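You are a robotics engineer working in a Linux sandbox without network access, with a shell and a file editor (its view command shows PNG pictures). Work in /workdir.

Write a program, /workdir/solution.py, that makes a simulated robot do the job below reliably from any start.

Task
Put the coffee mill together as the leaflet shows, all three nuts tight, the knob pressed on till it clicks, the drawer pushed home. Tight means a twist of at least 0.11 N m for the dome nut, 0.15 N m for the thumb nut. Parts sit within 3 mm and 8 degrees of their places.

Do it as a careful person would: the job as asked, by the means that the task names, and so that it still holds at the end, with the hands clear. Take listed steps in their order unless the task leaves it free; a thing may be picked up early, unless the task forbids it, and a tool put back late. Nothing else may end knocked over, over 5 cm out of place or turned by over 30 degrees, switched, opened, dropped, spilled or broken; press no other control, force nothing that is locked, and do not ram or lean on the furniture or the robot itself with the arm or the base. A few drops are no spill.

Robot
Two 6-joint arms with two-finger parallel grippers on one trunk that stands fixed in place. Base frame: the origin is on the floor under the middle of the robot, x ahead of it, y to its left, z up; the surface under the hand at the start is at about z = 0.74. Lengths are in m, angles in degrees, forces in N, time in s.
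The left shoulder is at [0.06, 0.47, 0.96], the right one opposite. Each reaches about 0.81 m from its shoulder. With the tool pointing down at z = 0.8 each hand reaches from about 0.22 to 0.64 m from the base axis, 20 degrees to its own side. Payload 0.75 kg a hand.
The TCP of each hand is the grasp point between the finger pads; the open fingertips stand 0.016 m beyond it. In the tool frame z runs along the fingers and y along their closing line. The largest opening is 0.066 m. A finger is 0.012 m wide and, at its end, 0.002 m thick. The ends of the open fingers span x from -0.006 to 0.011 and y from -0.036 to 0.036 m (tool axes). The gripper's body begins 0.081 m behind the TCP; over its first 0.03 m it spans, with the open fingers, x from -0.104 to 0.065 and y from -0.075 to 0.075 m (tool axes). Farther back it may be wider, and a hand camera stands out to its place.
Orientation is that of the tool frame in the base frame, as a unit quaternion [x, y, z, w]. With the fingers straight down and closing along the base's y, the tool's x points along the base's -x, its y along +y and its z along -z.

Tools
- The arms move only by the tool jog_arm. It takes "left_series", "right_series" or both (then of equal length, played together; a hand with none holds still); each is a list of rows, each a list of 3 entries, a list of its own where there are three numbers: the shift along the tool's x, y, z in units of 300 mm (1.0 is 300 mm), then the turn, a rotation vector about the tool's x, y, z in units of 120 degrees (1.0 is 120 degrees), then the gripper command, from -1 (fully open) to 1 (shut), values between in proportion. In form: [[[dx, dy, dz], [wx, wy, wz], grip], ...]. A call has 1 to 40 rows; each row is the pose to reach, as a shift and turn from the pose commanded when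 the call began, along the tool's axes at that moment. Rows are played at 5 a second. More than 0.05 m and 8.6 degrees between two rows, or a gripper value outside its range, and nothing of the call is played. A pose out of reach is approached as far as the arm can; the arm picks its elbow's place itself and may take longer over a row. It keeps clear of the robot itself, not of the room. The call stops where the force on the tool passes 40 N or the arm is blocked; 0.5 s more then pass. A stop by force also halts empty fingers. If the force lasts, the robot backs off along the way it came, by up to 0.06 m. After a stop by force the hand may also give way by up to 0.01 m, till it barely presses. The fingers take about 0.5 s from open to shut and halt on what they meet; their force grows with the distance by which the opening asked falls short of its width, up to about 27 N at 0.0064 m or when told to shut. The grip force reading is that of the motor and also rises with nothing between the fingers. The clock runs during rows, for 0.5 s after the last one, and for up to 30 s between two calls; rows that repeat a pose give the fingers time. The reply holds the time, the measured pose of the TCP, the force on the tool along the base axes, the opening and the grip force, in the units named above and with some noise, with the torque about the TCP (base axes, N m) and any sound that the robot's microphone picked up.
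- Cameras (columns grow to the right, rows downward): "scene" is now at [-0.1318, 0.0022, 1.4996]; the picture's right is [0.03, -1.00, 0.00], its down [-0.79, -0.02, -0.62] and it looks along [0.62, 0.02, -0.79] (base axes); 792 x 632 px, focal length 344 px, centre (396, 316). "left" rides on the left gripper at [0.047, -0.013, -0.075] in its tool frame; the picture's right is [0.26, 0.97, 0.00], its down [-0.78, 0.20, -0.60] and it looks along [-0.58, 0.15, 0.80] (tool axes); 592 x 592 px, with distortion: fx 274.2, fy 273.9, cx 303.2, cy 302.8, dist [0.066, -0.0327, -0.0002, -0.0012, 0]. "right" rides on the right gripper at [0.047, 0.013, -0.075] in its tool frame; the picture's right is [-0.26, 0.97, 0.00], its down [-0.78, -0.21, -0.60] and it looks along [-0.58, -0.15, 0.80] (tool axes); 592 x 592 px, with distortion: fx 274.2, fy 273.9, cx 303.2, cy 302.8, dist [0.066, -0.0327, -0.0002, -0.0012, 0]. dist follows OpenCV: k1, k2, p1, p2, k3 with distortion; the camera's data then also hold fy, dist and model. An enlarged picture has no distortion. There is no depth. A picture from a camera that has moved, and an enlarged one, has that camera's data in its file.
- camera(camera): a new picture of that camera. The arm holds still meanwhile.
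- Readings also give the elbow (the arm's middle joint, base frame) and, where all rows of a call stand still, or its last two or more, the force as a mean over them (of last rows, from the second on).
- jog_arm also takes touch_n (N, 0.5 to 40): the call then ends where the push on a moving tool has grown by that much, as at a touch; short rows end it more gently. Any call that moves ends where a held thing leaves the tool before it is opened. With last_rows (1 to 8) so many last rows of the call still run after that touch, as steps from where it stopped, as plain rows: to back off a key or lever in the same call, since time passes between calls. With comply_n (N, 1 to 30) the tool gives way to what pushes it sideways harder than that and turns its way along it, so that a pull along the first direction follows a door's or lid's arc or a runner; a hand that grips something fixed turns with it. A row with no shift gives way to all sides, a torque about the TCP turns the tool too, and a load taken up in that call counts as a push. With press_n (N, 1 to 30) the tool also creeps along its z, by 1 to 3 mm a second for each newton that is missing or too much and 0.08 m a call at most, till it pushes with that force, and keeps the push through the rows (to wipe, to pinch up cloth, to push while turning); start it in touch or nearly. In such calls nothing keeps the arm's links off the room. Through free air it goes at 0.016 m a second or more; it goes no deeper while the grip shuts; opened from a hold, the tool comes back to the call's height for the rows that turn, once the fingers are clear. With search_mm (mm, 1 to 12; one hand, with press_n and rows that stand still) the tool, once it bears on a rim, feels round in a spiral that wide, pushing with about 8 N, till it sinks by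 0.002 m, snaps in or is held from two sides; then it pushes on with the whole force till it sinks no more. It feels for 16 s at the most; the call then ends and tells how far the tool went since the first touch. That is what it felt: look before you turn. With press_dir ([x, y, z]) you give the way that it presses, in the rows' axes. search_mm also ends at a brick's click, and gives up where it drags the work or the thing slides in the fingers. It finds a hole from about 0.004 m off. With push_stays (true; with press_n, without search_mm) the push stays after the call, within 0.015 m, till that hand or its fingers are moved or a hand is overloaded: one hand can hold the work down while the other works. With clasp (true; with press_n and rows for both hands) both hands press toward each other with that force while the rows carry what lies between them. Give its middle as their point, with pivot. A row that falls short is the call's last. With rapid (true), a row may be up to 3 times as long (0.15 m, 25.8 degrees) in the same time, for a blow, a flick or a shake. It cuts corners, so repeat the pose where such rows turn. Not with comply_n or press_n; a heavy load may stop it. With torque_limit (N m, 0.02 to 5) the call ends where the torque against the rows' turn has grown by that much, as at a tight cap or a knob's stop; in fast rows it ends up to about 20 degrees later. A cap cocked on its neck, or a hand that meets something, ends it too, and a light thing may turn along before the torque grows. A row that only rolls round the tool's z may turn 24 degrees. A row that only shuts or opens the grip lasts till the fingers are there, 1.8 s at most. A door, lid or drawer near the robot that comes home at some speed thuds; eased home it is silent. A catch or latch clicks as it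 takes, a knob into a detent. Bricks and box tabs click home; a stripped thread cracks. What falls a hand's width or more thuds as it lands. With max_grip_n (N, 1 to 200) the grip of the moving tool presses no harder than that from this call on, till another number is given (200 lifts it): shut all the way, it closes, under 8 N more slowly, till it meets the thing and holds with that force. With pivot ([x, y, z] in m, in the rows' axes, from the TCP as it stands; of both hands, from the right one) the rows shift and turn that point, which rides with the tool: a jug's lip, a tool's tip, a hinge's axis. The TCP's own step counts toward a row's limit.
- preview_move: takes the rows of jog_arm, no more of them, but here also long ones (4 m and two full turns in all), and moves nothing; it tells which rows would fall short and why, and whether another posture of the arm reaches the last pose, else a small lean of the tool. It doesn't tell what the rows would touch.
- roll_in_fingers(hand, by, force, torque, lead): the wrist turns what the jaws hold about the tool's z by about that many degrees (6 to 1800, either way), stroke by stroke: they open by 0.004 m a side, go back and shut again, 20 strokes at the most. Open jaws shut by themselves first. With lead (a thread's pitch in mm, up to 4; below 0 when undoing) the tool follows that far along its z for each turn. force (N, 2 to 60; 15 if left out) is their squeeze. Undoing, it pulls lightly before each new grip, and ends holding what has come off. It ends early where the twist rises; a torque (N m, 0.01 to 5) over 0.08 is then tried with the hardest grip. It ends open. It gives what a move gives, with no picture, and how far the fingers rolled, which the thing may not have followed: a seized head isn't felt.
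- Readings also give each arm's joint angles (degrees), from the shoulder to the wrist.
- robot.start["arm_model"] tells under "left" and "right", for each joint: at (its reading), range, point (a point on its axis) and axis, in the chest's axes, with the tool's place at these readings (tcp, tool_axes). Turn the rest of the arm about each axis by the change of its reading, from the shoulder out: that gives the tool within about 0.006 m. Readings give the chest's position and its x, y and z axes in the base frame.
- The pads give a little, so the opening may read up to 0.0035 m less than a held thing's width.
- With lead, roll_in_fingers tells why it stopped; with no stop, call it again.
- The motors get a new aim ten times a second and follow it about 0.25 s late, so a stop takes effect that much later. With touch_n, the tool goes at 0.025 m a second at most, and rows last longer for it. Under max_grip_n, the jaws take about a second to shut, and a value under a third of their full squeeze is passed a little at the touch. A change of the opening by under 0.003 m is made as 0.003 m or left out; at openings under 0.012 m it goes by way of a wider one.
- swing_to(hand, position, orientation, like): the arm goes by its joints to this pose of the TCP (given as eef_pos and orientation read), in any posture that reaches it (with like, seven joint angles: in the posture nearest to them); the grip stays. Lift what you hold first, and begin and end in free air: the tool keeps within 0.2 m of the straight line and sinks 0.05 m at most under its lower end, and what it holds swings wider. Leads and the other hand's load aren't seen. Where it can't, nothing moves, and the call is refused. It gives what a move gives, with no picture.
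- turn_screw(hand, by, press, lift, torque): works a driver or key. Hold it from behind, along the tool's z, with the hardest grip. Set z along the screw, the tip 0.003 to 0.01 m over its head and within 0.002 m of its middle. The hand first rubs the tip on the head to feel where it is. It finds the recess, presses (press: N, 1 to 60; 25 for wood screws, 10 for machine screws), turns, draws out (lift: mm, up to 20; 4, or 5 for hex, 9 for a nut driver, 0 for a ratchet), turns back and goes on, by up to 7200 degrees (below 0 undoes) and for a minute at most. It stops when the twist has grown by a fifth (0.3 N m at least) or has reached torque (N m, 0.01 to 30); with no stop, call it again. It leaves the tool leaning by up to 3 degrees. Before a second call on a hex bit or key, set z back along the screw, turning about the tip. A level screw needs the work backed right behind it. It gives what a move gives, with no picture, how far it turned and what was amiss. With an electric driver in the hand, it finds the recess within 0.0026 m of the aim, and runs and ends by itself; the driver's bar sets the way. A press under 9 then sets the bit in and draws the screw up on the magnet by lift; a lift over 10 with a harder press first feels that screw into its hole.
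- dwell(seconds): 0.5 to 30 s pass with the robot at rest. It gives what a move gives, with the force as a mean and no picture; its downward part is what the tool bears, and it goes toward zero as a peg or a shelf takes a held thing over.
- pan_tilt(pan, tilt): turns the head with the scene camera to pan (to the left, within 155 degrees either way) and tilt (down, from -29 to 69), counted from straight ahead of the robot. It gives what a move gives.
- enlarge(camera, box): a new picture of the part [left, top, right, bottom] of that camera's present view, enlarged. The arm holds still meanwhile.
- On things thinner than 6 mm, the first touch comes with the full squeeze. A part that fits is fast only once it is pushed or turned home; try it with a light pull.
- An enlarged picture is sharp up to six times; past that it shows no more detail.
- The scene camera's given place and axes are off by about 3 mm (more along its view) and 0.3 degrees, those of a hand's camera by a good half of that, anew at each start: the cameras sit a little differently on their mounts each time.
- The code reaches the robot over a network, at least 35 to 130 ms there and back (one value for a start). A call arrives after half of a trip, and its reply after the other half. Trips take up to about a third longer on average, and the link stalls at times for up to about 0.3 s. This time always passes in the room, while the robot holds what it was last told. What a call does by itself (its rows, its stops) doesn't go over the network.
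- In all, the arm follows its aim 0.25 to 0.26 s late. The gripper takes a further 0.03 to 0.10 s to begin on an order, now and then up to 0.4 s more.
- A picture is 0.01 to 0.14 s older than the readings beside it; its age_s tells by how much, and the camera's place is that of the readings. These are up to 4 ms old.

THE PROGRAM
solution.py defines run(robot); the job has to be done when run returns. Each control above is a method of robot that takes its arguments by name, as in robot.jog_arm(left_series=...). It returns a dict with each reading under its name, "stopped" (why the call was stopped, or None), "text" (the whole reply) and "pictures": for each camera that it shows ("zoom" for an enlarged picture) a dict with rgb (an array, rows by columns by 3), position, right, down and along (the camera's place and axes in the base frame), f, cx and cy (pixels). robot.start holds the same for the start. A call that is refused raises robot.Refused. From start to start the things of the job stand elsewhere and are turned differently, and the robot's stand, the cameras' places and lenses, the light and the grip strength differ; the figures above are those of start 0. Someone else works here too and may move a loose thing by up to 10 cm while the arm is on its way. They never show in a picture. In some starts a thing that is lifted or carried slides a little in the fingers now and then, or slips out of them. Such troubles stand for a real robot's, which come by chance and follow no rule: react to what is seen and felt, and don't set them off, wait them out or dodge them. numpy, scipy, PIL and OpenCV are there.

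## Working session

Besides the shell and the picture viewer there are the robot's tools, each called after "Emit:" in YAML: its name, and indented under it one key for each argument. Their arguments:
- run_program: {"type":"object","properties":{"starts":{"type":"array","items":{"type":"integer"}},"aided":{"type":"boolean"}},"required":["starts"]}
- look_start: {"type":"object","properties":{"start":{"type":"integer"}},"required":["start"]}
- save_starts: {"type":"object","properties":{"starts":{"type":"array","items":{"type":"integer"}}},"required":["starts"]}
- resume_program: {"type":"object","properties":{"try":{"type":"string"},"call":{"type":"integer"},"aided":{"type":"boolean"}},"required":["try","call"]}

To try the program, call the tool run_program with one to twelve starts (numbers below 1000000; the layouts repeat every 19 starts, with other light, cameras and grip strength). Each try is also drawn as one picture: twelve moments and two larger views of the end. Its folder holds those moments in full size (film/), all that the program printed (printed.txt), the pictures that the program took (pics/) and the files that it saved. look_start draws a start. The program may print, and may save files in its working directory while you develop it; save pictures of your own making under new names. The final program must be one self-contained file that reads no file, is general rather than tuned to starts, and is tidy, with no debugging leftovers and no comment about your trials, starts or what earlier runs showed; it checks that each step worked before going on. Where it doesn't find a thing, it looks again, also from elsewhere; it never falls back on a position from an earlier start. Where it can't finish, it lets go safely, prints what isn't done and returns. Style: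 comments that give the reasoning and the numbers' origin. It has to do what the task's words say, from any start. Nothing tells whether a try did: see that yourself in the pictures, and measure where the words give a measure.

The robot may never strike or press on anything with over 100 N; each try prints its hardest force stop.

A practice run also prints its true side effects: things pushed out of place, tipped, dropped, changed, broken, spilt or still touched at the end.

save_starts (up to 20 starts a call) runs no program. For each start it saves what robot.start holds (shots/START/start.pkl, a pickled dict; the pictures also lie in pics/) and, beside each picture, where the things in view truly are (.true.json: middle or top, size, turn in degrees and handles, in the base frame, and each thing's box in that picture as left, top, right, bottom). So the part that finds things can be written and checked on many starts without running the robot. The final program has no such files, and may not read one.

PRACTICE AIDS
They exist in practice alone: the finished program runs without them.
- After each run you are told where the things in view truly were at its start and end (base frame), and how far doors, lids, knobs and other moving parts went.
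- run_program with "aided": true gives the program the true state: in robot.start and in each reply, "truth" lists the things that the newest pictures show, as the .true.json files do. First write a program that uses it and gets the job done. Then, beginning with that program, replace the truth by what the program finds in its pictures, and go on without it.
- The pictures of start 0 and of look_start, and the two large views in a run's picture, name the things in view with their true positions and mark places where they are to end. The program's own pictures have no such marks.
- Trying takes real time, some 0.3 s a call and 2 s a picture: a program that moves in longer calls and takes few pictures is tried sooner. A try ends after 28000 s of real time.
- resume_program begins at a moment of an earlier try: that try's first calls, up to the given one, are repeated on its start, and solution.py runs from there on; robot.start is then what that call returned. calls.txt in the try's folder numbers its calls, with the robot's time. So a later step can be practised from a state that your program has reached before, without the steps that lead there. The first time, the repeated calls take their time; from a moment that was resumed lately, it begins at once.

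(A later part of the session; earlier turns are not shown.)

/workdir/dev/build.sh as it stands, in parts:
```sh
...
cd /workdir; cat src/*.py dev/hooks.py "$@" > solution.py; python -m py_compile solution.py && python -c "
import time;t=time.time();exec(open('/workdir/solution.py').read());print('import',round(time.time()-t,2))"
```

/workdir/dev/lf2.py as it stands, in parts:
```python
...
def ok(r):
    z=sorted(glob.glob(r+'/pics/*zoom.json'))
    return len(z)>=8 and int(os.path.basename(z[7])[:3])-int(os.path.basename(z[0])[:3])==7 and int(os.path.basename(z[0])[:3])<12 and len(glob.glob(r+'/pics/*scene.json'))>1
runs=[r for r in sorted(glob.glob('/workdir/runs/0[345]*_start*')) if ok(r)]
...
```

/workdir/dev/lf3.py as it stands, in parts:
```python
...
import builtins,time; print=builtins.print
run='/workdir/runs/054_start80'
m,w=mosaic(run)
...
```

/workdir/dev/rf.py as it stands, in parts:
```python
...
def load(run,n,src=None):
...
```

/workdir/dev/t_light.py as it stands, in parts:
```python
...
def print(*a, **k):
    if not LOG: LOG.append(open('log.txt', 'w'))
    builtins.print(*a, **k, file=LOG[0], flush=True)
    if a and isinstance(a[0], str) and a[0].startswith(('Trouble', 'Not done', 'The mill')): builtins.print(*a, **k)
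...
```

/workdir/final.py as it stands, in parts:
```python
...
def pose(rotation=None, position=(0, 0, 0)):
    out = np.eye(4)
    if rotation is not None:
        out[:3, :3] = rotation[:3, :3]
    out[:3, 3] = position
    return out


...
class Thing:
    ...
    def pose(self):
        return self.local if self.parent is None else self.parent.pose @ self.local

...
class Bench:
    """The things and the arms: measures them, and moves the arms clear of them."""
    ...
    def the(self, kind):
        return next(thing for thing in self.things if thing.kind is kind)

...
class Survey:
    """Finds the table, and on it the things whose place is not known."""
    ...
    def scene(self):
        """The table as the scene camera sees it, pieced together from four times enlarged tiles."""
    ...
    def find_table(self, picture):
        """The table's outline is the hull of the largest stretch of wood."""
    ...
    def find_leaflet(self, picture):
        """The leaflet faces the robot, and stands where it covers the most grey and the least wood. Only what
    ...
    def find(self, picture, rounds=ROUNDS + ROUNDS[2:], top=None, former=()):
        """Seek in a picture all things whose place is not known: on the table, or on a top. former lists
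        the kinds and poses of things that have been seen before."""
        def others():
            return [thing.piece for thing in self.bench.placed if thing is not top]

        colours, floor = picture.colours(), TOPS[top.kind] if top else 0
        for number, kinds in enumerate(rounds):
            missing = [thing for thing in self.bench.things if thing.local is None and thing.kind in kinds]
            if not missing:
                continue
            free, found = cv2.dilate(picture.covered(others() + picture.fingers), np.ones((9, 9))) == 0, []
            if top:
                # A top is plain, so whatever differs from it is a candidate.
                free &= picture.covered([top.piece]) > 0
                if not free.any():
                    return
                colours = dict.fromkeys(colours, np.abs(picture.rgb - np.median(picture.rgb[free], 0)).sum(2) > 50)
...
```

```bash
cd /workdir; sed -n 1,20p solution.py; grep -o "# .*" solution.py | grep -v -- "----" | grep "[0-9]" | cut -c1-175
```

```text
"""Puts the coffee mill together as its leaflet shows.

Every part is found by fitting a model of its edges to the pictures. The arms are too inexact to go by their
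readings, so a held part and its seat are measured in the same picture, and the last millimetres are crept.
Each step checks its result. After a mishap the hands are cleared, the table is searched anew and the step
is begun again.
"""
from collections import namedtuple
from copy import copy
from functools import partial
from itertools import combinations, product

import cv2
import numpy as np
from scipy.optimize import least_squares, minimize
from scipy.spatial import ConvexHull, KDTree
from scipy.spatial.transform import Rotation

MM = 0.001
DEG = np.pi / 180
# Points 6 mm apart on all edges are dense enough not to miss the 8 mm shaft.
# Points closer than 3 px tell the same thing twice.
# Neighbours err alike, so a point counts as a measure good to only about 3 px.
# beyond 48 degrees the gripper's body meets the table
# N; in a free descent the joints' friction alone reads as 4 to 7 N
# the waist and the wrist are soft: this far ahead, the command pushes with about 11 N
# A turn of one radian takes as long as 0.28 m of way.
# 0.1 mm off the place counts as much as 0.5 degrees of tilt.
# On the way across, the arm may be up to 20 mm off its path.
# A view is good to about 1 mm and 0.35 degrees.
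# The leaflet gives a sum of 2000 to 8000.
# Under 4 pixels, a knot in the wood passes for a part.
# True fits score 0.4 to 0.8 and false ones under 0.3. The parts on the case are edges
# The pads give, so the opening reads up to 3.5 mm less than the width.
# Setting down and picking up again is reckoned as an effort of 2.
# The strokes on the far thumb nut shuffle the case outward, by up to 25 mm.
# The case will miss its spot by about 5 mm and 4 degrees.
# It rides on the square. Its hole has 15 degrees of play, so three turns cover all.
# Push fits take up to 30 N.
# steered; from here the drawer is measured 2 mm too high. One that is stuck pushes the case
# A drawer that is home is measured as 0.5 to 2 mm out; the task allows 3 mm.
# the robot's limit for a row that only rolls is 24 degrees
# The task asks for 0.11 and 0.15 N m. The reading is up to 0.06 off, and the pads slip at about 0.3.
# N m that a tight nut has to bear the other way; a loose one turns at 0.05
# a nut starts 6 to 7 mm above its seat; seen from above, its height is up to 2.5 mm off
# The hand trails its command by 5 mm or more before the case slides.
# Five strokes move it by about 0.6 mm.
# so as to pass under the first hand, and reach 18 mm past the crank's pin on both sides.
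# The crank's end hangs 10 mm low till the nut is down. The fingers cover it in both places.
```

```bash
cd /workdir; for r in runs/051_start6[23] runs/054* runs/057*; do echo "## $r: $(grep -h Trouble $r/log.txt | sort | uniq -c | tr -s ' \n' ' ')"; done; grep -B3 Trouble runs/051_start6[23]/log.txt runs/054_start7[69]/log.txt | grep -v creep | cut -c1-190 | head -20; grep -n "def drawer_out" -A8 solution.py
python - <<'EOF'
# the final file by itself: load it and run its search on one saved overview
import sys,json,glob,types,importlib.util,numpy as np,cv2
from PIL import Image
sp=importlib.util.spec_from_file_location('s','/workdir/solution.py'); S=importlib.util.module_from_spec(sp); sp.loader.exec_module(S)
def data(p): d=json.load(open(p)); d['rgb']=np.array(Image.open(p[:-5]+'.png').convert('RGB')); return d
run='/workdir/runs/054_start80'; whole=data(sorted(glob.glob(run+'/pics/*scene.json'))[1]); tiles=iter(sorted(glob.glob(run+'/pics/*zoom.json')))
N=types.SimpleNamespace; b=S.Bench.__new__(S.Bench); b.arms=[N(links=N(shoulder=np.array([.06,.47*s,.96]))) for s in (1,-1)]
b.robot=N(start={'pictures':{'scene':whole}},camera=lambda camera:{'pictures':{'scene':whole}},enlarge=lambda camera,box:{'pictures':{'zoom':data(next(tiles))}})
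s=S.Survey(b); p=s.scene(); s.find_table(p); s.find_leaflet(p); s.find(p)
print('missing:',[t.kind.name for t in s.missing],'ring',b.the(S.RING).pose[:2,3].round(3),'block',b.the(S.BLOCK).pose[:2,3].round(3))
EOF
cmp final.py solution.py && rm final.py; tail -12 solution.py
```

```text
## runs/051_start62: 
## runs/051_start63:  1 Trouble: the fingers met something above the dome nut. 
## runs/054_start76: 
## runs/054_start79: 
## runs/054_start80:  2 Trouble: the cone burr is not where it was seen. 6 Trouble: the fingers met something above the ring burr. 
## runs/054_start83:  1 Trouble: the jaws missed the ring burr. 1 Trouble: the left arm was stopped on its way. 
## runs/057_start84:  1 Trouble: the right arm was stopped on its way. 
## runs/057_start85:  1 Trouble: the right arm was stopped on its way. 
## runs/057_start87: 
## runs/057_start88:  1 Trouble: the dome nut does not get tight. 1 Trouble: the thumb nut is not where it was seen. 
runs/051_start63/log.txt:Trouble: the fingers met something above the dome nut.
2157:    def drawer_out(self):
2158-        local = inv(self.drawer_at(0)) @ self.bench.the(DRAWER).pose
2159-        return -local[1, 3]
2160-
2161-    def drawer_entering(self, depth, aside=0, height=0, yaw=0, dip=0):
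2162-        """The drawer's pose with its far end that deep in the opening, aside of its middle and above
2163-        its floor (mm), and turned and dipped about that end (degrees)."""
2164-        end = self.drawer_at(-depth * MM, height * MM) @ standing(aside * MM, 0, 0, yaw * DEG)
2165-        return end @ spin(x=-dip * DEG) @ shift(y=-DRAWER_DEPTH)
missing: [] ring [0.378 0.055] block [0.398 0.39 ]
            self.bench.park(arm)

    def run(self):
        steps = self.steps()
        while steps and self.attempt(steps[0][1]):
            steps.pop(0)
        self.attempt(self.finish)
        print("Not done: " + ", ".join(name for name, _ in steps) + "." if steps else "The mill is put together.")


def run(robot):
    Job(robot).run()
```

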